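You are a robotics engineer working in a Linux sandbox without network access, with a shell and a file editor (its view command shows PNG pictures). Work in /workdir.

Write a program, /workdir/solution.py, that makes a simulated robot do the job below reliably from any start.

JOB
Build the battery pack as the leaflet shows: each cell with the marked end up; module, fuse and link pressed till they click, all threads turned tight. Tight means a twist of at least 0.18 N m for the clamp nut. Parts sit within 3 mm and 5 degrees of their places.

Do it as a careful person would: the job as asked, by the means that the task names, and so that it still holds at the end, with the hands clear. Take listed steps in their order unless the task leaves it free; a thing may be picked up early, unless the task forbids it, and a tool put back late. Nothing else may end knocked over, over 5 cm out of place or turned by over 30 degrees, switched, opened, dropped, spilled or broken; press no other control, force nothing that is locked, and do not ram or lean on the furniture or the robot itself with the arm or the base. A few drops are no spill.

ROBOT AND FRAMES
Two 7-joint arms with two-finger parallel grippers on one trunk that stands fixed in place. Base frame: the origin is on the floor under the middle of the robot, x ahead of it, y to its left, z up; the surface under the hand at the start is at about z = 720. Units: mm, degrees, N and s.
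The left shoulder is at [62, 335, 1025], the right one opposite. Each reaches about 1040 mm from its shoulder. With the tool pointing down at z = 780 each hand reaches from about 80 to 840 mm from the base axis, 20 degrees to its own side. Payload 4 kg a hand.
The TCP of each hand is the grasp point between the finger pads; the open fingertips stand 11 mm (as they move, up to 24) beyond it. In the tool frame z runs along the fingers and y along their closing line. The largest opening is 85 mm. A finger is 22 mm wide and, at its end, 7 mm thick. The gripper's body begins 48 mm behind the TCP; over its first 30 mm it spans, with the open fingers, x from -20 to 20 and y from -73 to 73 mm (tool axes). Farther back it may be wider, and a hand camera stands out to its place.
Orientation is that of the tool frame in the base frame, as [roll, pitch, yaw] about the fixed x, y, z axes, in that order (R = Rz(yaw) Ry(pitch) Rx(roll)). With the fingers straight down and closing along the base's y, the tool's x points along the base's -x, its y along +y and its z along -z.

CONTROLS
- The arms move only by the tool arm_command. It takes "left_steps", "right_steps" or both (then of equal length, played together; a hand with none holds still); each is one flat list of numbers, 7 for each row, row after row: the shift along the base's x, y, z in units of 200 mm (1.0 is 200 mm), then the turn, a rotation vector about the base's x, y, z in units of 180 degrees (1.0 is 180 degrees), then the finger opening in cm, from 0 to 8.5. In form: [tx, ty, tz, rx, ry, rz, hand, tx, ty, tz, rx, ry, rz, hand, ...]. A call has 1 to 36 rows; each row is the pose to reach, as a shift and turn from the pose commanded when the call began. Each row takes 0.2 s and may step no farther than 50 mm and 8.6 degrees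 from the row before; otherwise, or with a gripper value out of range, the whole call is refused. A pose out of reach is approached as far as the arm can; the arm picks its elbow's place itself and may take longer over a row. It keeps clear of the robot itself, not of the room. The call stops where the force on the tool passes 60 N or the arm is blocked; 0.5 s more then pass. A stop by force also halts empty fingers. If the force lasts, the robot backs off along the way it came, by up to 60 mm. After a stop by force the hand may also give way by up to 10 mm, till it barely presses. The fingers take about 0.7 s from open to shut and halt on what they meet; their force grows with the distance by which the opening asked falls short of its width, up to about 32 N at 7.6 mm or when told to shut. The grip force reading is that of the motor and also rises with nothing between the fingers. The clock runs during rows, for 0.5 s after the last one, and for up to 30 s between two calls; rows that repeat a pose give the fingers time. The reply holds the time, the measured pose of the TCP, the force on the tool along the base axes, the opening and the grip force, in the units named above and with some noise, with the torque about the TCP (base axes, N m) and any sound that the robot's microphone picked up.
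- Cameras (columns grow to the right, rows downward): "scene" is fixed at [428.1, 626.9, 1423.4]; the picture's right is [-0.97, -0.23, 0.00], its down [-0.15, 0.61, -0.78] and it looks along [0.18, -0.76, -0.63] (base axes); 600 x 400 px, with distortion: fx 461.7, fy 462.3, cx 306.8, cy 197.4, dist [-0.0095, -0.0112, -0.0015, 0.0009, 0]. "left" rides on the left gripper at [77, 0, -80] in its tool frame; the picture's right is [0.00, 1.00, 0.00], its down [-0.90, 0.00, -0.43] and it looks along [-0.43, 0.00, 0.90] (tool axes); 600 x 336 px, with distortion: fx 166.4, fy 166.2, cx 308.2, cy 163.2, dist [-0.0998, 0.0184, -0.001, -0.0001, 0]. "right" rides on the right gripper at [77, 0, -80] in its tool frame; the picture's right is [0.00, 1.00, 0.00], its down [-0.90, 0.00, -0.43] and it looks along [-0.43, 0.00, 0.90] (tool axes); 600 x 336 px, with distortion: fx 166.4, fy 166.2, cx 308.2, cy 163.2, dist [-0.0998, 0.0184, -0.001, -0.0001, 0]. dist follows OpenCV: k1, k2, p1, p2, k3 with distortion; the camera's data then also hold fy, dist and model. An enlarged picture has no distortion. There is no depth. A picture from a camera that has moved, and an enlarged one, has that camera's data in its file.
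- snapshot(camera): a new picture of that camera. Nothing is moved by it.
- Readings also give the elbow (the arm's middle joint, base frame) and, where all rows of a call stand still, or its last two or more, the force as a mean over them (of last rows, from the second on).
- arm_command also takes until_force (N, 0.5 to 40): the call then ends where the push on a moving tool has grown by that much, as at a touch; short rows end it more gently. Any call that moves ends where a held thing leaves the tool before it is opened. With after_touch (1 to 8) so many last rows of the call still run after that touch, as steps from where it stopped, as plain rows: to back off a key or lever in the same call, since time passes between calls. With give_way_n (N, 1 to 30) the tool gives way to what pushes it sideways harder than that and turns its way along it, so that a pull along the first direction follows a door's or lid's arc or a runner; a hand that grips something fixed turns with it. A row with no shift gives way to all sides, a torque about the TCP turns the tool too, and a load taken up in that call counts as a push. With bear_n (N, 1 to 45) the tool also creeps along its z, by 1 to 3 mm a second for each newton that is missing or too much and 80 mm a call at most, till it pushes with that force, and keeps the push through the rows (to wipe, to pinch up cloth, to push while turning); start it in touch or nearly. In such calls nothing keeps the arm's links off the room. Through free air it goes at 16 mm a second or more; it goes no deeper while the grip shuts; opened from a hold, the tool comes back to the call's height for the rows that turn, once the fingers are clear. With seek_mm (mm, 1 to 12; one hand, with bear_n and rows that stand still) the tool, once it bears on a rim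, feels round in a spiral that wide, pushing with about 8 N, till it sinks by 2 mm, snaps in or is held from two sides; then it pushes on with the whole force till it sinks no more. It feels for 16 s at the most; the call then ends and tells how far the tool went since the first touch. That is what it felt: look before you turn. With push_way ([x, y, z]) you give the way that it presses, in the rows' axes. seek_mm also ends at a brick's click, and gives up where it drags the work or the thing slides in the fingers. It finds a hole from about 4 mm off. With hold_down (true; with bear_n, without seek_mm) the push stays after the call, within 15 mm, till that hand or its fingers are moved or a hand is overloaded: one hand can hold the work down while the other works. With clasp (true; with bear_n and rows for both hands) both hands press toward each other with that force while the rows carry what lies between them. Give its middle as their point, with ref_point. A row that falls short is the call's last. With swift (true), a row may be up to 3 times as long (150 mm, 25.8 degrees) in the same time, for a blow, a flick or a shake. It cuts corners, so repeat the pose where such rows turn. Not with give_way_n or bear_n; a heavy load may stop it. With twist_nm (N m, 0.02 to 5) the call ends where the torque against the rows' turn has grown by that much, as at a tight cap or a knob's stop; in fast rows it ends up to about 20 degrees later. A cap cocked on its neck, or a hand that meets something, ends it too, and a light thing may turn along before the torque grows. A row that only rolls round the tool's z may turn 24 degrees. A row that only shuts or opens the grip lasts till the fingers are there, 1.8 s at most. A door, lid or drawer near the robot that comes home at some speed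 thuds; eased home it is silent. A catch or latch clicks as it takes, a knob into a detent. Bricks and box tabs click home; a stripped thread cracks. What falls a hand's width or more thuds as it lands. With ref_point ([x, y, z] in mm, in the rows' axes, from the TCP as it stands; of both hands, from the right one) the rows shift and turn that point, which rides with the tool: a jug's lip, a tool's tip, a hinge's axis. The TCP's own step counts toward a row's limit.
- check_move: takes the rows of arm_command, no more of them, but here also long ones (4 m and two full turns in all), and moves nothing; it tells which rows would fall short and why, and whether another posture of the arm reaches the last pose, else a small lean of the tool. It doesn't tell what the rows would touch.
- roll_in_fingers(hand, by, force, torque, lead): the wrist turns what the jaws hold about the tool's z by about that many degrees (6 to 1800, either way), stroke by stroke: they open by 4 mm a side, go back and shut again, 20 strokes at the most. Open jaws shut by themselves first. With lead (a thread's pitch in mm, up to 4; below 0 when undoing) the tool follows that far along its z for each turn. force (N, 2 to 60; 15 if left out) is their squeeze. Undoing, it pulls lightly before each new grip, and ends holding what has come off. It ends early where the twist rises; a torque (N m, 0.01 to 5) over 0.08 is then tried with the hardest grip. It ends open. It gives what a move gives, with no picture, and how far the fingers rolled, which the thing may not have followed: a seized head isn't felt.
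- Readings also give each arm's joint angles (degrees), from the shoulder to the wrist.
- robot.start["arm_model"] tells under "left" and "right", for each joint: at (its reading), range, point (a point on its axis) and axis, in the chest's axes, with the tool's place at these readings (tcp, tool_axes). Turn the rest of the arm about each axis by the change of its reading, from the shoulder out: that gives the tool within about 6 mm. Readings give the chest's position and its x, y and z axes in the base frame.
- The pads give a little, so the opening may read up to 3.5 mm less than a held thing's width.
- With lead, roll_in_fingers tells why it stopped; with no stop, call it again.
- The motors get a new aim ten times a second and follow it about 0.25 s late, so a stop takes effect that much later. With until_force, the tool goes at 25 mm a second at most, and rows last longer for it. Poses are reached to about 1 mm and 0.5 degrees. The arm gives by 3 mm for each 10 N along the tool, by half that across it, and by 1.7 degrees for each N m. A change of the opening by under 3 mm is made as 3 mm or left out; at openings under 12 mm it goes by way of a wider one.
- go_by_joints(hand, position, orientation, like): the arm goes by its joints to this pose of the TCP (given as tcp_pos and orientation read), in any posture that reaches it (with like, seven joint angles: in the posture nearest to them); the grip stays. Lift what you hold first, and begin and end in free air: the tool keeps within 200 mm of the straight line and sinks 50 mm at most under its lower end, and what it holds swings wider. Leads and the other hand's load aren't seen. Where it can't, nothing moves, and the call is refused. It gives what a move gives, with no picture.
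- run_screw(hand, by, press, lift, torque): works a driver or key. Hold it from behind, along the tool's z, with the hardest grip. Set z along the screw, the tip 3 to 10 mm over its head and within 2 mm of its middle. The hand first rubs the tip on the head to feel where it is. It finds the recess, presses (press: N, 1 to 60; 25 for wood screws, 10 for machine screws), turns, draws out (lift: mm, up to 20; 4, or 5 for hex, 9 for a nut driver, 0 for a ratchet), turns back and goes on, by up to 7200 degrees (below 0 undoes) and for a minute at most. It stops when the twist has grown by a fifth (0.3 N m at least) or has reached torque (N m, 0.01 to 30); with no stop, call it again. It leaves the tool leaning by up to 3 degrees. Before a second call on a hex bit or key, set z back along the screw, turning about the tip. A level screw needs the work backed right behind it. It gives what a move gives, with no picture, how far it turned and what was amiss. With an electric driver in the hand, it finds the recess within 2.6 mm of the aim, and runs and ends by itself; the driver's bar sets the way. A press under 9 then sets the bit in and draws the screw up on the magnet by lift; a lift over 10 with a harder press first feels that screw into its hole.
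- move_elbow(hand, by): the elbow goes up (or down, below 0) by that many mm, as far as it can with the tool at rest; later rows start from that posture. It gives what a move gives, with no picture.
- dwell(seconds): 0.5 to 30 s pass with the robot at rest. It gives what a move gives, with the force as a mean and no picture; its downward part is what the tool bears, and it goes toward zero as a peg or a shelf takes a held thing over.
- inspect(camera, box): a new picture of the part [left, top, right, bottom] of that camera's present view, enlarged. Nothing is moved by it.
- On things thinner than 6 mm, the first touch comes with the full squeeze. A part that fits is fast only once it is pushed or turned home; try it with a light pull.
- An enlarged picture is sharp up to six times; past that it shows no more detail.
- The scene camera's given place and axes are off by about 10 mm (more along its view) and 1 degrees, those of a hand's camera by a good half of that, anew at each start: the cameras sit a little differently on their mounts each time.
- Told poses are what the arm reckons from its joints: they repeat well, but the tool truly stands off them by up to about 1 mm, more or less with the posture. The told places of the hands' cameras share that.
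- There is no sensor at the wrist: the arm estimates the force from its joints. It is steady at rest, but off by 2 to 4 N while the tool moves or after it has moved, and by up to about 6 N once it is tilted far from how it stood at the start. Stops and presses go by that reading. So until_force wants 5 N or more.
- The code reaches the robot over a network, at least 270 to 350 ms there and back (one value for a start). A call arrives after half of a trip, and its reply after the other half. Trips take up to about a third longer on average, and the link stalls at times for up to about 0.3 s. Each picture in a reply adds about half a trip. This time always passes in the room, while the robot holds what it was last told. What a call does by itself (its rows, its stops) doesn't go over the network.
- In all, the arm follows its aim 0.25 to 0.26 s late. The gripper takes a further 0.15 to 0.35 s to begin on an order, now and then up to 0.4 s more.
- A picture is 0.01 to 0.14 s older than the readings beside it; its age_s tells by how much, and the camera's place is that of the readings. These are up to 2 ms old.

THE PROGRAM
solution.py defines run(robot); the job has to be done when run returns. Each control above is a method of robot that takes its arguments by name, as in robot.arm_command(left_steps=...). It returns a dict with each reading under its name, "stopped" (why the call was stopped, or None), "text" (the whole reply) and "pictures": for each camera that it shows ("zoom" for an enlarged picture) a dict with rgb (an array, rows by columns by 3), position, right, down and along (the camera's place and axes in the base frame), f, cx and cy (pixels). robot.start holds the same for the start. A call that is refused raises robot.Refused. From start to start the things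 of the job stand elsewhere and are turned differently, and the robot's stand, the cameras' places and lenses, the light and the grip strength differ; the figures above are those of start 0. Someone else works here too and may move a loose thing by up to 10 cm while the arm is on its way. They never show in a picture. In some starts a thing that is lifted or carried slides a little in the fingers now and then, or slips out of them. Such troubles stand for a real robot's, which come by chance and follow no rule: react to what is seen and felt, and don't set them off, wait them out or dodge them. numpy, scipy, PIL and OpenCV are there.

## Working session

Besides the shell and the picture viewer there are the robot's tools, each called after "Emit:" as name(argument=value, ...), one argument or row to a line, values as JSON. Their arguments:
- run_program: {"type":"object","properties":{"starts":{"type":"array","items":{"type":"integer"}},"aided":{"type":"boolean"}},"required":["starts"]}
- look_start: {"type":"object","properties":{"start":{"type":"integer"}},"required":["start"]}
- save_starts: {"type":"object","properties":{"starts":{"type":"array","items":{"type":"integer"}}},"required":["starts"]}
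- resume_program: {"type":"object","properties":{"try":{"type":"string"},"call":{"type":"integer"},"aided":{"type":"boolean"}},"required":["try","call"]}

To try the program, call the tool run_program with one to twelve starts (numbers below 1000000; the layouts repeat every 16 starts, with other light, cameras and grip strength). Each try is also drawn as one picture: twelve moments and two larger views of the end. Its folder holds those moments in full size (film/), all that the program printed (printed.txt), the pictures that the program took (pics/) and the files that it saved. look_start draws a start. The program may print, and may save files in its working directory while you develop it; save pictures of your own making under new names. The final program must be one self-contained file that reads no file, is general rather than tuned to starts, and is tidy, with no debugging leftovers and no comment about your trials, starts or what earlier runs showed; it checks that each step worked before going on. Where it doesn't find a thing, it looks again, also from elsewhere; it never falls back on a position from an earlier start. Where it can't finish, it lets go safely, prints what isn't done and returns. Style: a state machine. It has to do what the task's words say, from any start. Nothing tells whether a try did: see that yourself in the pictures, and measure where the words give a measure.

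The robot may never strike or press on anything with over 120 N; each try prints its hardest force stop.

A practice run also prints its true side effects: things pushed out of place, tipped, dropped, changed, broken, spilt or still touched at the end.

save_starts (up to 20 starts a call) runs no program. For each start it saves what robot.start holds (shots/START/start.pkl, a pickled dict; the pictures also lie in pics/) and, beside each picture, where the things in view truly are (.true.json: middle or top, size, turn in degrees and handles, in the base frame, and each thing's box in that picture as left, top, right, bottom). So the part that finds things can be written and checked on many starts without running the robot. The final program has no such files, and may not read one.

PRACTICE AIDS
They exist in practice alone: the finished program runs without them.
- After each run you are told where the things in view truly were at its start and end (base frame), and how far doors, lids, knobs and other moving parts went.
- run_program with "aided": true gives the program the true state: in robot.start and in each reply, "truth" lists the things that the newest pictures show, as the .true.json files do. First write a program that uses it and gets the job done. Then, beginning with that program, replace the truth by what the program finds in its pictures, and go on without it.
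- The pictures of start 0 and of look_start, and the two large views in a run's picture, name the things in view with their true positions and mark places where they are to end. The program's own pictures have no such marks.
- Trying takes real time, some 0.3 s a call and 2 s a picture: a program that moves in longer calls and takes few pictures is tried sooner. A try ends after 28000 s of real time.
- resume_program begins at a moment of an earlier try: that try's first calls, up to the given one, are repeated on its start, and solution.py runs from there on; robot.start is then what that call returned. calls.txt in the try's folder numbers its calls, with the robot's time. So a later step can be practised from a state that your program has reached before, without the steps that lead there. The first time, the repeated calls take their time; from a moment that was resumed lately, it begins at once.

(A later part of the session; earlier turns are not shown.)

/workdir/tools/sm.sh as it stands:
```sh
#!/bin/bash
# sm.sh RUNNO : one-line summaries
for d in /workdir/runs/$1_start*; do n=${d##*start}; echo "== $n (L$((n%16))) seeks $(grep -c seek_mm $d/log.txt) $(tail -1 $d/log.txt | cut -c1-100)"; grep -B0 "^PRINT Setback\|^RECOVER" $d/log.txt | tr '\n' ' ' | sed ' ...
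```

Emit:
run_program(
  starts=[544,546,548,549,551,553,555,556,557,559,746,762],
  aided=true,
)

```text
start 544: the program ran to its end; ended at 2984 s after 1448 calls; force stops 0; side effects: none; picture: runs/054_start544/film.png
truly, at the start (base frame, mm): pack cradle middle [727.0, -100.0, 765.0], turned -95.0 degrees; pack cell middle [618.0, 236.0, 752.0], turned 120.0 degrees; pack cell middle [771.0, 178.0, 752.0], turned -130.0 degrees; pack cell middle [546.0, 215.0, 752.0], turned -146.0 degrees; pack cell middle [715.0, 173.0, 758.0], turned -90.0 degrees; pack cell middle [613.0, 99.0, 752.0], turned 98.0 degrees; pack cell middle [715.0, 127.0, 758.0], turned -90.0 degrees; pack cell middle [588.0, 152.0, 752.0], turned -79.0 degrees; pack cell middle [772.0, 80.0, 752.0], turned 18.0 degrees; cell clamp middle [635.0, -100.0, 726.0], turned -90.0 degrees; contact strip middle [593.0, -80.0, 733.0], turned 90.0 degrees; clamp nut middle [545.0, -262.0, 727.0], turned -126.0 degrees; clamp nut middle [649.0, -423.0, 727.0], turned -107.0 degrees; guard module middle [774.0, -475.0, 729.0], turned 175.0 degrees; pack fuse middle [648.0, -316.0, 724.0], turned 73.0 degrees; arming link middle [578.0, -448.0, 726.0], turned 50.0 degrees
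truly, at the end (base frame, mm): pack cradle middle [647.0, -77.0, 765.0], turned -95.0 degrees; pack cell middle [666.0, -90.0, 764.0], turned 38.0 degrees; pack cell middle [660.0, -163.0, 764.0], turned 123.0 degrees; pack cell middle [670.0, -43.0, 764.0], turned 150.0 degrees; pack cell middle [668.0, -67.0, 764.0], turned -67.0 degrees; pack cell middle [664.0, -114.0, 764.0], turned -22.0 degrees; pack cell middle [672.0, -19.0, 764.0], turned -18.0 degrees; pack cell middle [674.0, 5.0, 764.0], turned -95.0 degrees; pack cell middle [662.0, -138.0, 764.0], turned -64.0 degrees; cell clamp middle [667.0, -79.0, 793.0], turned -95.0 degrees; contact strip middle [666.0, -79.0, 805.0], turned 85.0 degrees; clamp nut middle [676.0, 28.0, 810.0], turned 17.0 degrees; clamp nut middle [658.0, -185.0, 810.0], turned 102.0 degrees; guard module middle [625.0, -15.0, 742.0], turned -95.0 degrees; pack fuse middle [634.0, -117.0, 742.0], turned 87.0 degrees; arming link middle [578.0, -448.0, 726.0], turned 50.0 degrees
Setback in insert: the right arm was held up: stopped in row 4 (right hand): the held thing left the tool; the commanded pose is now the measured one
Setback in check_seat: the fuse is not in its seat
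Setback in drag: the fingertips did not come down where they should
Setback in check_seat: the fuse is not in its seat
Setback in set_down: the left arm was held up: stopped in row 4 (left hand): the held thing left the tool; the commanded pose is now the measured one
Setback in drag: the fingertips did not come down where they should
Setback in choose: no way was found to bring the fuse to its seat
Setback in choose: no way was found to bring the fuse to its seat
Not done: fuse, link

start 546: the program ran to its end; ended at 2109 s after 895 calls; force stops 0; side effects: none; picture: runs/054_start546/film.png
truly, at the start (base frame, mm): pack cradle middle [740.0, 0.0, 765.0], turned -90.0 degrees; pack cell middle [635.0, 364.0, 752.0], turned 20.0 degrees; pack cell middle [775.0, 344.0, 752.0], turned 59.0 degrees; pack cell middle [561.0, 204.0, 752.0], turned 141.0 degrees; pack cell middle [715.0, 273.0, 758.0], turned -90.0 degrees; pack cell middle [603.0, 262.0, 752.0], turned -129.0 degrees; pack cell middle [715.0, 227.0, 758.0], turned -90.0 degrees; pack cell middle [568.0, 160.0, 752.0], turned 141.0 degrees; pack cell middle [773.0, 165.0, 752.0], turned -95.0 degrees; cell clamp middle [650.0, -5.0, 726.0], turned -95.0 degrees; contact strip middle [547.0, 7.0, 738.0], turned -86.0 degrees; clamp nut middle [626.0, -210.0, 727.0], turned -107.0 degrees; clamp nut middle [533.0, -214.0, 727.0], turned 153.0 degrees; guard module middle [628.0, -338.0, 729.0], turned -96.0 degrees; pack fuse middle [702.0, -377.0, 724.0], turned -12.0 degrees; arming link middle [765.0, -219.0, 726.0], turned 128.0 degrees
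truly, at the end (base frame, mm): pack cradle middle [677.0, -2.0, 765.0], turned -91.0 degrees; pack cell middle [697.0, -15.0, 764.0], turned 79.0 degrees; pack cell middle [697.0, -39.0, 764.0], turned -15.0 degrees; pack cell middle [696.0, -63.0, 764.0], turned 82.0 degrees; pack cell middle [698.0, 57.0, 764.0], turned 129.0 degrees; pack cell middle [698.0, 33.0, 764.0], turned 140.0 degrees; pack cell middle [698.0, 9.0, 764.0], turned -129.0 degrees; pack cell middle [699.0, 81.0, 764.0], turned 120.0 degrees; pack cell middle [696.0, -87.0, 764.0], turned 123.0 degrees; cell clamp middle [697.0, -3.0, 793.0], turned -91.0 degrees; contact strip middle [697.0, -3.0, 805.0], turned -91.0 degrees; clamp nut middle [695.0, -110.0, 810.0], turned -155.0 degrees; clamp nut middle [699.0, 104.0, 810.0], turned -173.0 degrees; guard module middle [652.0, 58.0, 742.0], turned -91.0 degrees; pack fuse middle [650.0, -14.0, 749.0], turned 89.0 degrees; arming link middle [649.0, -77.0, 750.0], turned 89.0 degrees
Setback in insert: the cradle is not where it was
Setback in insert: the cradle is not where it was
Setback in insert: the cradle is not where it was
Setback in press: the link has not clearly gone into its socket
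Setback in press: the link has not clearly gone into its socket
The battery pack is built.

start 548: the program ran to its end; ended at 2192 s after 980 calls; force stops 0; side effects: none; picture: runs/054_start548/film.png
truly, at the start (base frame, mm): pack cradle middle [745.0, -1.0, 765.0], turned -91.0 degrees; pack cell middle [540.0, 303.0, 752.0], turned 74.0 degrees; pack cell middle [771.0, 337.0, 752.0], turned -174.0 degrees; pack cell middle [585.0, 274.0, 752.0], turned -71.0 degrees; pack cell middle [710.0, 276.0, 758.0], turned -89.0 degrees; pack cell middle [549.0, 175.0, 752.0], turned 116.0 degrees; pack cell middle [711.0, 230.0, 758.0], turned -89.0 degrees; pack cell middle [608.0, 182.0, 752.0], turned 132.0 degrees; pack cell middle [774.0, 187.0, 752.0], turned -109.0 degrees; cell clamp middle [638.0, -4.0, 726.0], turned -89.0 degrees; contact strip middle [579.0, -6.0, 738.0], turned -111.0 degrees; clamp nut middle [592.0, -296.0, 727.0], turned 87.0 degrees; clamp nut middle [608.0, -234.0, 727.0], turned 50.0 degrees; guard module middle [735.0, -429.0, 729.0], turned -82.0 degrees; pack fuse middle [551.0, -205.0, 724.0], turned 128.0 degrees; arming link middle [701.0, -427.0, 726.0], turned 91.0 degrees
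truly, at the end (base frame, mm): pack cradle middle [680.0, 4.0, 765.0], turned -93.0 degrees; pack cell middle [696.0, -57.0, 764.0], turned 161.0 degrees; pack cell middle [698.0, -33.0, 764.0], turned -102.0 degrees; pack cell middle [699.0, -9.0, 764.0], turned -135.0 degrees; pack cell middle [703.0, 63.0, 764.0], turned 130.0 degrees; pack cell middle [704.0, 87.0, 764.0], turned 99.0 degrees; pack cell middle [701.0, 15.0, 764.0], turned -126.0 degrees; pack cell middle [702.0, 39.0, 764.0], turned -144.0 degrees; pack cell middle [695.0, -81.0, 764.0], turned -166.0 degrees; cell clamp middle [699.0, 3.0, 793.0], turned -93.0 degrees; contact strip middle [700.0, 3.0, 805.0], turned -93.0 degrees; clamp nut middle [694.0, -104.0, 810.0], turned -131.0 degrees; clamp nut middle [706.0, 110.0, 810.0], turned -105.0 degrees; guard module middle [656.0, 66.0, 742.0], turned -93.0 degrees; pack fuse middle [652.0, -7.0, 749.0], turned 87.0 degrees; arming link middle [648.0, -69.0, 750.0], turned -94.0 degrees
Setback in fetch: the fingers shut to 0 mm, not to 15 mm
Setback in set_down: the right arm was held up: stopped in row 13 (right hand): the held thing left the tool; the commanded pose is now the measured one
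Setback in press: the link has not clearly gone into its socket
Setback in press: the link has not clearly gone into its socket
The battery pack is built.

start 549: the program ran to its end; ended at 2518 s after 1120 calls; force stops 0; side effects: none; picture: runs/054_start549/film.png
truly, at the start (base frame, mm): pack cradle middle [730.0, -120.0, 765.0], turned -91.0 degrees; pack cell middle [610.0, 246.0, 752.0], turned -156.0 degrees; pack cell middle [772.0, 192.0, 752.0], turned -142.0 degrees; pack cell middle [542.0, 169.0, 752.0], turned 173.0 degrees; pack cell middle [715.0, 173.0, 758.0], turned -90.0 degrees; pack cell middle [597.0, 120.0, 752.0], turned -107.0 degrees; pack cell middle [715.0, 127.0, 758.0], turned -90.0 degrees; pack cell middle [554.0, 113.0, 752.0], turned 100.0 degrees; pack cell middle [776.0, 41.0, 752.0], turned 161.0 degrees; cell clamp middle [635.0, -100.0, 726.0], turned -90.0 degrees; contact strip middle [594.0, -105.0, 738.0], turned 79.0 degrees; clamp nut middle [666.0, -375.0, 727.0], turned -127.0 degrees; clamp nut middle [511.0, -99.0, 727.0], turned -130.0 degrees; guard module middle [539.0, -393.0, 729.0], turned -80.0 degrees; pack fuse middle [596.0, -314.0, 724.0], turned 71.0 degrees; arming link middle [633.0, -261.0, 726.0], turned 109.0 degrees
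truly, at the end (base frame, mm): pack cradle middle [647.0, -73.0, 765.0], turned -92.0 degrees; pack cell middle [668.0, -38.0, 764.0], turned -79.0 degrees; pack cell middle [665.0, -109.0, 764.0], turned -114.0 degrees; pack cell middle [665.0, -133.0, 764.0], turned 110.0 degrees; pack cell middle [667.0, -62.0, 764.0], turned -61.0 degrees; pack cell middle [669.0, 10.0, 764.0], turned -31.0 degrees; pack cell middle [669.0, -14.0, 764.0], turned -66.0 degrees; pack cell middle [664.0, -157.0, 764.0], turned -144.0 degrees; pack cell middle [666.0, -86.0, 764.0], turned 159.0 degrees; cell clamp middle [666.0, -74.0, 793.0], turned -92.0 degrees; contact strip middle [667.0, -74.0, 805.0], turned -92.0 degrees; clamp nut middle [670.0, 33.0, 810.0], turned -121.0 degrees; clamp nut middle [663.0, -181.0, 810.0], turned 140.0 degrees; guard module middle [621.0, -13.0, 742.0], turned -92.0 degrees; pack fuse middle [619.0, -85.0, 749.0], turned 88.0 degrees; arming link middle [541.0, -140.0, 726.0], turned 97.0 degrees
Setback in insert: the right arm was held up: stopped in row 8 (right hand): the held thing left the tool; the commanded pose is now the measured one
Setback in fetch: the right arm was held up: stopped in row 6 (right hand): the held thing left the tool; the commanded pose is now the measured one
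Setback in set_down: the link came down on something
Setback in press_home: the fingertips did not come down where they should
Setback in press_home: the fingertips did not come down where they should
The battery pack is built.

start 551: the program ran to its end; ended at 1806 s after 745 calls; force stops 0; side effects: none; picture: runs/054_start551/film.png
truly, at the start (base frame, mm): pack cradle middle [744.0, -9.0, 765.0], turned -94.0 degrees; pack cell middle [596.0, 329.0, 752.0], turned 41.0 degrees; pack cell middle [770.0, 339.0, 752.0], turned -51.0 degrees; pack cell middle [563.0, 246.0, 752.0], turned -36.0 degrees; pack cell middle [714.0, 275.0, 758.0], turned -87.0 degrees; pack cell middle [666.0, 227.0, 758.0], turned -87.0 degrees; pack cell middle [716.0, 229.0, 758.0], turned -87.0 degrees; pack cell middle [604.0, 199.0, 752.0], turned 72.0 degrees; pack cell middle [779.0, 168.0, 752.0], turned 29.0 degrees; cell clamp middle [659.0, -32.0, 726.0], turned -90.0 degrees; contact strip middle [570.0, 32.0, 739.0], turned -73.0 degrees; clamp nut middle [646.0, -351.0, 727.0], turned 134.0 degrees; clamp nut middle [623.0, -259.0, 727.0], turned 150.0 degrees; guard module middle [622.0, -197.0, 729.0], turned 3.0 degrees; pack fuse middle [553.0, -219.0, 724.0], turned -42.0 degrees; arming link middle [597.0, -120.0, 726.0], turned 55.0 degrees
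truly, at the end (base frame, mm): pack cradle middle [691.0, 22.0, 765.0], turned -93.0 degrees; pack cell middle [710.0, 9.0, 764.0], turned -33.0 degrees; pack cell middle [709.0, -15.0, 764.0], turned 137.0 degrees; pack cell middle [713.0, 57.0, 764.0], turned -95.0 degrees; pack cell middle [714.0, 81.0, 764.0], turned 153.0 degrees; pack cell middle [708.0, -39.0, 764.0], turned -133.0 degrees; pack cell middle [711.0, 33.0, 764.0], turned -102.0 degrees; pack cell middle [715.0, 105.0, 764.0], turned 132.0 degrees; pack cell middle [706.0, -63.0, 764.0], turned -2.0 degrees; cell clamp middle [710.0, 21.0, 793.0], turned -93.0 degrees; contact strip middle [711.0, 21.0, 805.0], turned -93.0 degrees; clamp nut middle [716.0, 128.0, 810.0], turned 70.0 degrees; clamp nut middle [705.0, -86.0, 810.0], turned 137.0 degrees; guard module middle [667.0, 83.0, 742.0], turned -93.0 degrees; pack fuse middle [663.0, 11.0, 749.0], turned 87.0 degrees; arming link middle [660.0, -52.0, 750.0], turned 87.0 degrees
Setback in insert: the link has slid too far in the fingers
The battery pack is built.

start 553: the program ran to its end; ended at 2631 s after 1345 calls; force stops 0; side effects: none; picture: runs/054_start553/film.png
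truly, at the start (base frame, mm): pack cradle middle [690.0, -20.0, 765.0], turned -95.0 degrees; pack cell middle [506.0, 336.0, 752.0], turned -53.0 degrees; pack cell middle [704.0, 365.0, 752.0], turned 160.0 degrees; pack cell middle [491.0, 243.0, 752.0], turned -175.0 degrees; pack cell middle [665.0, 273.0, 758.0], turned -90.0 degrees; pack cell middle [615.0, 227.0, 758.0], turned -90.0 degrees; pack cell middle [665.0, 227.0, 758.0], turned -90.0 degrees; pack cell middle [530.0, 180.0, 752.0], turned 128.0 degrees; pack cell middle [675.0, 143.0, 752.0], turned 54.0 degrees; cell clamp middle [597.0, 15.0, 726.0], turned -92.0 degrees; contact strip middle [501.0, -39.0, 737.0], turned -82.0 degrees; clamp nut middle [614.0, -183.0, 727.0], turned 79.0 degrees; clamp nut middle [544.0, -283.0, 727.0], turned -96.0 degrees; guard module middle [708.0, -376.0, 729.0], turned -153.0 degrees; pack fuse middle [600.0, -257.0, 724.0], turned 46.0 degrees; arming link middle [725.0, -188.0, 726.0], turned 154.0 degrees
truly, at the end (base frame, mm): pack cradle middle [674.0, 7.0, 765.0], turned -97.0 degrees; pack cell middle [690.0, -31.0, 764.0], turned 31.0 degrees; pack cell middle [684.0, -79.0, 764.0], turned 0.0 degrees; pack cell middle [699.0, 40.0, 764.0], turned -89.0 degrees; pack cell middle [702.0, 64.0, 764.0], turned 144.0 degrees; pack cell middle [687.0, -55.0, 764.0], turned -78.0 degrees; pack cell middle [696.0, 17.0, 764.0], turned 128.0 degrees; pack cell middle [693.0, -8.0, 764.0], turned -13.0 degrees; pack cell middle [704.0, 88.0, 764.0], turned 63.0 degrees; cell clamp middle [694.0, 5.0, 793.0], turned -97.0 degrees; contact strip middle [694.0, 4.0, 806.0], turned -97.0 degrees; clamp nut middle [682.0, -102.0, 811.0], turned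 112.0 degrees; clamp nut middle [530.0, 140.0, 733.0], turned -176.0 degrees; guard module middle [708.0, -376.0, 729.0], turned -153.0 degrees; pack fuse middle [600.0, -257.0, 724.0], turned 46.0 degrees; arming link middle [725.0, -188.0, 726.0], turned 154.0 degrees
Setback in fetch: the left arm was held up: stopped in row 5 (left hand): the held thing left the tool; the commanded pose is now the measured one
Setback in work_in: the contact strip stopped 6.8 mm over its seat
Setback in tighten: the left nut does not get tight
Setback in tighten: the left nut does not get tight
Setback in tighten: the left nut does not get tight
Setback in tighten: the left nut does not get tight
Setback in tighten: the left nut does not get tight
Setback in tighten: the left nut does not get tight
Setback in tighten: the left nut does not get tight
Setback in tighten: the left nut does not get tight
Setback in tighten: the left nut does not get tight
Not done: right nut, left nut, guard module, fuse, link

start 555: the program ran to its end; ended at 1906 s after 767 calls; force stops 0; side effects: none; picture: runs/054_start555/film.png
truly, at the start (base frame, mm): pack cradle middle [684.0, -115.0, 765.0], turned -91.0 degrees; pack cell middle [492.0, 239.0, 752.0], turned 3.0 degrees; pack cell middle [714.0, 145.0, 752.0], turned 162.0 degrees; pack cell middle [503.0, 158.0, 752.0], turned -17.0 degrees; pack cell middle [665.0, 173.0, 758.0], turned -90.0 degrees; pack cell middle [541.0, 129.0, 752.0], turned 161.0 degrees; pack cell middle [665.0, 127.0, 758.0], turned -90.0 degrees; pack cell middle [585.0, 18.0, 752.0], turned -48.0 degrees; pack cell middle [710.0, 49.0, 752.0], turned -95.0 degrees; cell clamp middle [593.0, -156.0, 726.0], turned -82.0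 degrees; contact strip middle [544.0, -134.0, 734.0], turned -86.0 degrees; clamp nut middle [494.0, -429.0, 727.0], turned -172.0 degrees; clamp nut middle [514.0, 29.0, 727.0], turned -13.0 degrees; guard module middle [478.0, -268.0, 729.0], turned -78.0 degrees; pack fuse middle [585.0, -385.0, 724.0], turned 52.0 degrees; arming link middle [595.0, -448.0, 726.0], turned -29.0 degrees
truly, at the end (base frame, mm): pack cradle middle [642.0, -86.0, 765.0], turned -92.0 degrees; pack cell middle [661.0, -122.0, 764.0], turned -66.0 degrees; pack cell middle [659.0, -170.0, 764.0], turned 18.0 degrees; pack cell middle [660.0, -146.0, 764.0], turned -108.0 degrees; pack cell middle [662.0, -74.0, 764.0], turned -15.0 degrees; pack cell middle [663.0, -50.0, 764.0], turned 114.0 degrees; pack cell middle [664.0, -26.0, 764.0], turned -47.0 degrees; pack cell middle [665.0, -2.0, 764.0], turned -50.0 degrees; pack cell middle [662.0, -98.0, 764.0], turned -112.0 degrees; cell clamp middle [662.0, -87.0, 793.0], turned -92.0 degrees; contact strip middle [662.0, -87.0, 805.0], turned -92.0 degrees; clamp nut middle [666.0, 21.0, 810.0], turned 7.0 degrees; clamp nut middle [659.0, -193.0, 810.0], turned -100.0 degrees; guard module middle [617.0, -25.0, 742.0], turned -92.0 degrees; pack fuse middle [615.0, -97.0, 749.0], turned 88.0 degrees; arming link middle [613.0, -160.0, 750.0], turned 88.0 degrees
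Setback in fetch: the guard module is not where it was
Setback in press: the link has not clearly gone into its socket
The battery pack is built.

start 556: the program ran to its end; ended at 2582 s after 1214 calls; force stops 1, the hardest at 60 N; side effects: bp fuse is still touched; picture: runs/054_start556/film.png
truly, at the start (base frame, mm): pack cradle middle [726.0, -61.0, 765.0], turned -89.0 degrees; pack cell middle [552.0, 284.0, 752.0], turned 100.0 degrees; pack cell middle [592.0, 262.0, 752.0], turned -165.0 degrees; pack cell middle [596.0, 221.0, 752.0], turned 178.0 degrees; pack cell middle [715.0, 223.0, 758.0], turned -90.0 degrees; pack cell middle [620.0, 157.0, 752.0], turned 27.0 degrees; pack cell middle [715.0, 177.0, 758.0], turned -90.0 degrees; pack cell middle [591.0, 107.0, 752.0], turned 10.0 degrees; pack cell middle [773.0, 91.0, 752.0], turned -121.0 degrees; cell clamp middle [642.0, -77.0, 726.0], turned -92.0 degrees; contact strip middle [574.0, -57.0, 738.0], turned -100.0 degrees; clamp nut middle [595.0, -362.0, 727.0], turned 153.0 degrees; clamp nut middle [586.0, -298.0, 727.0], turned 37.0 degrees; guard module middle [669.0, -312.0, 729.0], turned 9.0 degrees; pack fuse middle [748.0, -462.0, 724.0], turned -29.0 degrees; arming link middle [718.0, -401.0, 726.0], turned 136.0 degrees
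truly, at the end (base frame, mm): pack cradle middle [667.0, -38.0, 765.0], turned -90.0 degrees; pack cell middle [686.0, -2.0, 764.0], turned -167.0 degrees; pack cell middle [687.0, -74.0, 764.0], turned 121.0 degrees; pack cell middle [687.0, -51.0, 764.0], turned 94.0 degrees; pack cell middle [686.0, 22.0, 764.0], turned -132.0 degrees; pack cell middle [687.0, -98.0, 764.0], turned -42.0 degrees; pack cell middle [687.0, -27.0, 764.0], turned -125.0 degrees; pack cell middle [686.0, 46.0, 764.0], turned 82.0 degrees; pack cell middle [687.0, -122.0, 764.0], turned 152.0 degrees; cell clamp middle [686.0, -39.0, 793.0], turned -90.0 degrees; contact strip middle [687.0, -39.0, 805.0], turned -90.0 degrees; clamp nut middle [686.0, 69.0, 810.0], turned 162.0 degrees; clamp nut middle [688.0, -145.0, 810.0], turned 175.0 degrees; guard module middle [640.0, 21.0, 742.0], turned -89.0 degrees; pack fuse middle [617.0, -50.0, 730.0], turned 90.0 degrees; arming link middle [718.0, -401.0, 726.0], turned 136.0 degrees
Setback in press: the fuse has not clearly gone into its socket
Setback in check_seat: the fuse is not in its seat
Setback in drag: the fingertips did not come down where they should
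Setback in drag: the fingertips did not come down where they should
Setback in drag: the fingertips did not come down where they should
Setback in drag: the fingertips did not come down where they should
Setback in drag: the fingertips did not come down where they should
Setback in drag: the fingertips did not come down where they should
Setback in drag: the fingertips did not come down where they should
Not done: fuse, link

start 557: the program ran to its end; ended at 1678 s after 652 calls; force stops 0; side effects: none; picture: runs/054_start557/film.png
truly, at the start (base frame, mm): pack cradle middle [742.0, 93.0, 765.0], turned -90.0 degrees; pack cell middle [659.0, 439.0, 758.0], turned -89.0 degrees; pack cell middle [782.0, 401.0, 752.0], turned 174.0 degrees; pack cell middle [660.0, 393.0, 758.0], turned -89.0 degrees; pack cell middle [710.0, 394.0, 758.0], turned -89.0 degrees; pack cell middle [661.0, 347.0, 758.0], turned -89.0 degrees; pack cell middle [711.0, 348.0, 758.0], turned -89.0 degrees; pack cell middle [667.0, 239.0, 752.0], turned 62.0 degrees; pack cell middle [777.0, 315.0, 752.0], turned 16.0 degrees; cell clamp middle [612.0, 101.0, 726.0], turned -95.0 degrees; contact strip middle [573.0, 352.0, 728.0], turned 72.0 degrees; clamp nut middle [565.0, -216.0, 727.0], turned -169.0 degrees; clamp nut middle [625.0, -108.0, 727.0], turned 26.0 degrees; guard module middle [567.0, 24.0, 729.0], turned 32.0 degrees; pack fuse middle [757.0, -320.0, 724.0], turned -57.0 degrees; arming link middle [639.0, -202.0, 726.0], turned -153.0 degrees
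truly, at the end (base frame, mm): pack cradle middle [653.0, 71.0, 765.0], turned -90.0 degrees; pack cell middle [673.0, 59.0, 764.0], turned -161.0 degrees; pack cell middle [673.0, -13.0, 764.0], turned -9.0 degrees; pack cell middle [673.0, 107.0, 764.0], turned -59.0 degrees; pack cell middle [673.0, 131.0, 764.0], turned 153.0 degrees; pack cell middle [672.0, 155.0, 764.0], turned -125.0 degrees; pack cell middle [673.0, 83.0, 764.0], turned 151.0 degrees; pack cell middle [673.0, 11.0, 764.0], turned 94.0 degrees; pack cell middle [673.0, 35.0, 764.0], turned -154.0 degrees; cell clamp middle [672.0, 71.0, 793.0], turned -90.0 degrees; contact strip middle [673.0, 71.0, 805.0], turned -90.0 degrees; clamp nut middle [673.0, -36.0, 810.0], turned 43.0 degrees; clamp nut middle [672.0, 178.0, 810.0], turned 19.0 degrees; guard module middle [625.0, 130.0, 742.0], turned -90.0 degrees; pack fuse middle [626.0, 59.0, 749.0], turned 90.0 degrees; arming link middle [626.0, -4.0, 750.0], turned 91.0 degrees
The battery pack is built.

start 559: the program ran to its end; ended at 1696 s after 640 calls; force stops 0; side effects: none; picture: runs/054_start559/film.png
truly, at the start (base frame, mm): pack cradle middle [744.0, -9.0, 765.0], turned -90.0 degrees; pack cell middle [542.0, 183.0, 752.0], turned -97.0 degrees; pack cell middle [775.0, 256.0, 752.0], turned 140.0 degrees; pack cell middle [659.0, 295.0, 758.0], turned -94.0 degrees; pack cell middle [709.0, 292.0, 758.0], turned -94.0 degrees; pack cell middle [538.0, 272.0, 752.0], turned -139.0 degrees; pack cell middle [706.0, 246.0, 758.0], turned -94.0 degrees; pack cell middle [596.0, 239.0, 752.0], turned -137.0 degrees; pack cell middle [697.0, 149.0, 752.0], turned 131.0 degrees; cell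 clamp middle [635.0, 0.0, 726.0], turned -90.0 degrees; contact strip middle [603.0, -75.0, 736.0], turned 112.0 degrees; clamp nut middle [604.0, -253.0, 727.0], turned -99.0 degrees; clamp nut middle [518.0, -108.0, 727.0], turned 8.0 degrees; guard module middle [680.0, -365.0, 729.0], turned 68.0 degrees; pack fuse middle [741.0, -380.0, 724.0], turned -163.0 degrees; arming link middle [622.0, -341.0, 726.0], turned -28.0 degrees
truly, at the end (base frame, mm): pack cradle middle [678.0, -5.0, 765.0], turned -92.0 degrees; pack cell middle [697.0, -18.0, 764.0], turned -159.0 degrees; pack cell middle [695.0, -90.0, 764.0], turned -34.0 degrees; pack cell middle [696.0, -42.0, 764.0], turned 96.0 degrees; pack cell middle [698.0, 6.0, 764.0], turned -125.0 degrees; pack cell middle [695.0, -66.0, 764.0], turned -63.0 degrees; pack cell middle [700.0, 54.0, 764.0], turned -125.0 degrees; pack cell middle [699.0, 30.0, 764.0], turned 165.0 degrees; pack cell middle [701.0, 78.0, 764.0], turned 131.0 degrees; cell clamp middle [697.0, -6.0, 793.0], turned -92.0 degrees; contact strip middle [697.0, -7.0, 805.0], turned 88.0 degrees; clamp nut middle [694.0, -113.0, 810.0], turned -62.0 degrees; clamp nut middle [702.0, 101.0, 810.0], turned 7.0 degrees; guard module middle [653.0, 55.0, 742.0], turned -92.0 degrees; pack fuse middle [650.0, -16.0, 749.0], turned 88.0 degrees; arming link middle [648.0, -79.0, 750.0], turned 88.0 degrees
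The battery pack is built.

start 746: the program ran to its end; ended at 2478 s after 953 calls; force stops 0; side effects: none; picture: runs/054_start746/film.png
truly, at the start (base frame, mm): pack cradle middle [733.0, 40.0, 765.0], turned -94.0 degrees; pack cell middle [575.0, 354.0, 752.0], turned 25.0 degrees; pack cell middle [743.0, 394.0, 752.0], turned 56.0 degrees; pack cell middle [618.0, 324.0, 752.0], turned 49.0 degrees; pack cell middle [715.0, 323.0, 758.0], turned -90.0 degrees; pack cell middle [588.0, 224.0, 752.0], turned 161.0 degrees; pack cell middle [715.0, 277.0, 758.0], turned -90.0 degrees; pack cell middle [633.0, 171.0, 752.0], turned -65.0 degrees; pack cell middle [772.0, 256.0, 752.0], turned -163.0 degrees; cell clamp middle [631.0, -1.0, 726.0], turned 82.0 degrees; contact strip middle [619.0, -7.0, 738.0], turned -100.0 degrees; clamp nut middle [671.0, -200.0, 727.0], turned 85.0 degrees; clamp nut middle [776.0, -230.0, 727.0], turned -102.0 degrees; guard module middle [527.0, -162.0, 729.0], turned 60.0 degrees; pack fuse middle [620.0, -161.0, 724.0], turned -129.0 degrees; arming link middle [631.0, -304.0, 726.0], turned 171.0 degrees
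truly, at the end (base frame, mm): pack cradle middle [673.0, 28.0, 765.0], turned -94.0 degrees; pack cell middle [692.0, 15.0, 764.0], turned 107.0 degrees; pack cell middle [691.0, -9.0, 764.0], turned 30.0 degrees; pack cell middle [699.0, 111.0, 764.0], turned -112.0 degrees; pack cell middle [694.0, 39.0, 764.0], turned 133.0 degrees; pack cell middle [696.0, 63.0, 764.0], turned -136.0 degrees; pack cell middle [698.0, 87.0, 764.0], turned 134.0 degrees; pack cell middle [689.0, -33.0, 764.0], turned -114.0 degrees; pack cell middle [687.0, -57.0, 764.0], turned -123.0 degrees; cell clamp middle [693.0, 27.0, 793.0], turned 86.0 degrees; contact strip middle [693.0, 27.0, 805.0], turned -94.0 degrees; clamp nut middle [686.0, -80.0, 810.0], turned -157.0 degrees; clamp nut middle [701.0, 134.0, 810.0], turned 154.0 degrees; guard module middle [651.0, 90.0, 742.0], turned -94.0 degrees; pack fuse middle [646.0, 18.0, 749.0], turned 86.0 degrees; arming link middle [641.0, -45.0, 750.0], turned 86.0 degrees
Setback in fetch: the fingers shut to 0 mm, not to 22 mm
The battery pack is built.

start 762: the program ran to its end; ended at 2099 s after 805 calls; force stops 0; side effects: none; picture: runs/054_start762/film.png
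truly, at the start (base frame, mm): pack cradle middle [733.0, 40.0, 765.0], turned -94.0 degrees; pack cell middle [575.0, 354.0, 752.0], turned 25.0 degrees; pack cell middle [743.0, 394.0, 752.0], turned 56.0 degrees; pack cell middle [618.0, 324.0, 752.0], turned 49.0 degrees; pack cell middle [715.0, 323.0, 758.0], turned -90.0 degrees; pack cell middle [588.0, 224.0, 752.0], turned 161.0 degrees; pack cell middle [715.0, 277.0, 758.0], turned -90.0 degrees; pack cell middle [633.0, 171.0, 752.0], turned -65.0 degrees; pack cell middle [772.0, 256.0, 752.0], turned -163.0 degrees; cell clamp middle [631.0, -1.0, 726.0], turned 82.0 degrees; contact strip middle [619.0, -7.0, 738.0], turned -100.0 degrees; clamp nut middle [671.0, -200.0, 727.0], turned 85.0 degrees; clamp nut middle [776.0, -230.0, 727.0], turned -102.0 degrees; guard module middle [527.0, -162.0, 729.0], turned 60.0 degrees; pack fuse middle [620.0, -161.0, 724.0], turned -129.0 degrees; arming link middle [631.0, -304.0, 726.0], turned 171.0 degrees
truly, at the end (base frame, mm): pack cradle middle [672.0, 29.0, 765.0], turned -91.0 degrees; pack cell middle [692.0, 16.0, 764.0], turned 115.0 degrees; pack cell middle [691.0, -8.0, 764.0], turned 36.0 degrees; pack cell middle [693.0, 113.0, 764.0], turned -84.0 degrees; pack cell middle [692.0, 40.0, 764.0], turned 138.0 degrees; pack cell middle [692.0, 64.0, 764.0], turned -121.0 degrees; pack cell middle [693.0, 88.0, 764.0], turned 134.0 degrees; pack cell middle [691.0, -32.0, 764.0], turned -106.0 degrees; pack cell middle [690.0, -56.0, 764.0], turned -124.0 degrees; cell clamp middle [691.0, 28.0, 793.0], turned 89.0 degrees; contact strip middle [693.0, 28.0, 805.0], turned -91.0 degrees; clamp nut middle [690.0, -79.0, 810.0], turned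 81.0 degrees; clamp nut middle [694.0, 135.0, 810.0], turned 150.0 degrees; guard module middle [646.0, 89.0, 742.0], turned -91.0 degrees; pack fuse middle [645.0, 17.0, 749.0], turned 89.0 degrees; arming link middle [644.0, -46.0, 750.0], turned 89.0 degrees
The battery pack is built.
```

```bash
cd /workdir && tools/sm.sh 054 2>&1 | cut -c1-260 | head -90
```

```text
== 544 (L0) seeks 4 END t2984 ['fuse', 'link']
   insert: the right arm was held up: stopped in row 4 (right hand): the held thing left the tool; the commanded pose is now the measured one -- RECOVER #99 t166 -- 
   check_seat: the fuse is not in its seat -- RECOVER #681 t1745 -- 
   drag: the fingertips did not come down where they should -- RECOVER #766 t1876 -- 
   check_seat: the fuse is not in its seat -- RECOVER #901 t2095 -- 
   set_down: the left arm was held up: stopped in row 4 (left hand): the held thing left the tool; the commanded pose is now the measured one -- RECOVER #996 t2245 -- 
   drag: the fingertips did not come down where they should -- RECOVER #1119 t2449 -- 
   choose: no way was found to bring the fuse to its seat -- RECOVER #1367 t2858 -- 
   choose: no way was found to bring the fuse to its seat -- RECOVER #1448 t2984 
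== 546 (L2) seeks 4 END t2109 []
   insert: the cradle is not where it was -- RECOVER #314 t598 -- 
   insert: the cradle is not where it was -- RECOVER #323 t607 -- 
   insert: the cradle is not where it was -- RECOVER #332 t617 -- RECOVER #343 t641 -- 
   press: the link has not clearly gone into its socket -- RECOVER #738 t1822 -- 
   press: the link has not clearly gone into its socket -- RECOVER #759 t1869 -- RECOVER #770 t1890 
== 548 (L4) seeks 2 END t2192 []
   fetch: the fingers shut to 0 mm, not to 15 mm -- RECOVER #353 t657 -- 
   set_down: the right arm was held up: stopped in row 13 (right hand): the held thing left the tool; the commanded pose is now the measured one -- RECOVER #701 t1699 -- 
   press: the link has not clearly gone into its socket -- RECOVER #823 t1908 -- 
   press: the link has not clearly gone into its socket -- RECOVER #844 t1953 -- RECOVER #855 t1977 
== 549 (L5) seeks 2 END t2518 []
   insert: the right arm was held up: stopped in row 8 (right hand): the held thing left the tool; the commanded pose is now the measured one -- RECOVER #103 t169 -- 
   fetch: the right arm was held up: stopped in row 6 (right hand): the held thing left the tool; the commanded pose is now the measured one -- RECOVER #715 t1829 -- 
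   set_down: the link came down on something -- RECOVER #810 t1983 -- 
   press_home: the fingertips did not come down where they should -- RECOVER #929 t2189 -- 
   press_home: the fingertips did not come down where they should -- RECOVER #1030 t2368 
== 551 (L7) seeks 3 END t1805 []
   insert: the link has slid too far in the fingers -- RECOVER #620 t1578 -- RECOVER #630 t1599 
== 553 (L9) seeks 1 END t2631 ['guard module', 'fuse', 'link']
   fetch: the left arm was held up: stopped in row 5 (left hand): the held thing left the tool; the commanded pose is now the measured one -- RECOVER #162 t278 -- 
   work_in: the contact strip stopped 6.8 mm over its seat -- RECOVER #439 t846 -- 
   tighten: the left nut does not get tight -- RECOVER #585 t1321 -- 
   tighten: the left nut does not get tight -- RECOVER #680 t1482 -- 
   tighten: the left nut does not get tight -- RECOVER #775 t1649 -- 
   tighten: the left nut does not get tight -- RECOVER #870 t1810 -- 
   tighten: the left nut does not get tight -- RECOVER #965 t1977 -- 
   tighten: the left nut does not get tight -- RECOVER #1060 t2144 -- 
   tighten: the left nut does not get tight -- RECOVER #1155 t2309 -- 
   tighten: the left nut does not get tight -- RECOVER #1250 t2468 -- 
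   tighten: the left nut does not get tight -- RECOVER #1345 t2631 
== 555 (L11) seeks 3 END t1906 []
   fetch: the guard module is not where it was -- RECOVER #522 t1411 -- 
   press: the link has not clearly gone into its socket -- RECOVER #741 t1851 
== 556 (L12) seeks 2 END t2582 ['fuse', 'link']
   press: the fuse has not clearly gone into its socket -- RECOVER #585 t1561 -- 
   check_seat: the fuse is not in its seat -- RECOVER #613 t1608 -- 
   drag: the fingertips did not come down where they should -- RECOVER #698 t1744 -- 
   drag: the fingertips did not come down where they should -- RECOVER #784 t1889 -- 
   drag: the fingertips did not come down where they should -- RECOVER #870 t2024 -- 
   drag: the fingertips did not come down where they should -- RECOVER #956 t2167 -- 
   drag: the fingertips did not come down where they should -- RECOVER #1042 t2305 -- 
   drag: the fingertips did not come down where they should -- RECOVER #1128 t2448 -- 
   drag: the fingertips did not come down where they should -- RECOVER #1214 t2582 
== 557 (L13) seeks 1 END t1678 []
== 559 (L15) seeks 1 END t1696 []
== 746 (L10) seeks 0 END t2478 []
RECOVER #457 t1176 -- RECOVER #467 t1195 -- 
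   fetch: the fingers shut to 0 mm, not to 22 mm -- RECOVER #828 t2263 
== 762 (L10) seeks 3 END t2099 []
RECOVER #374 t832 -- RECOVER #384 t852 
```

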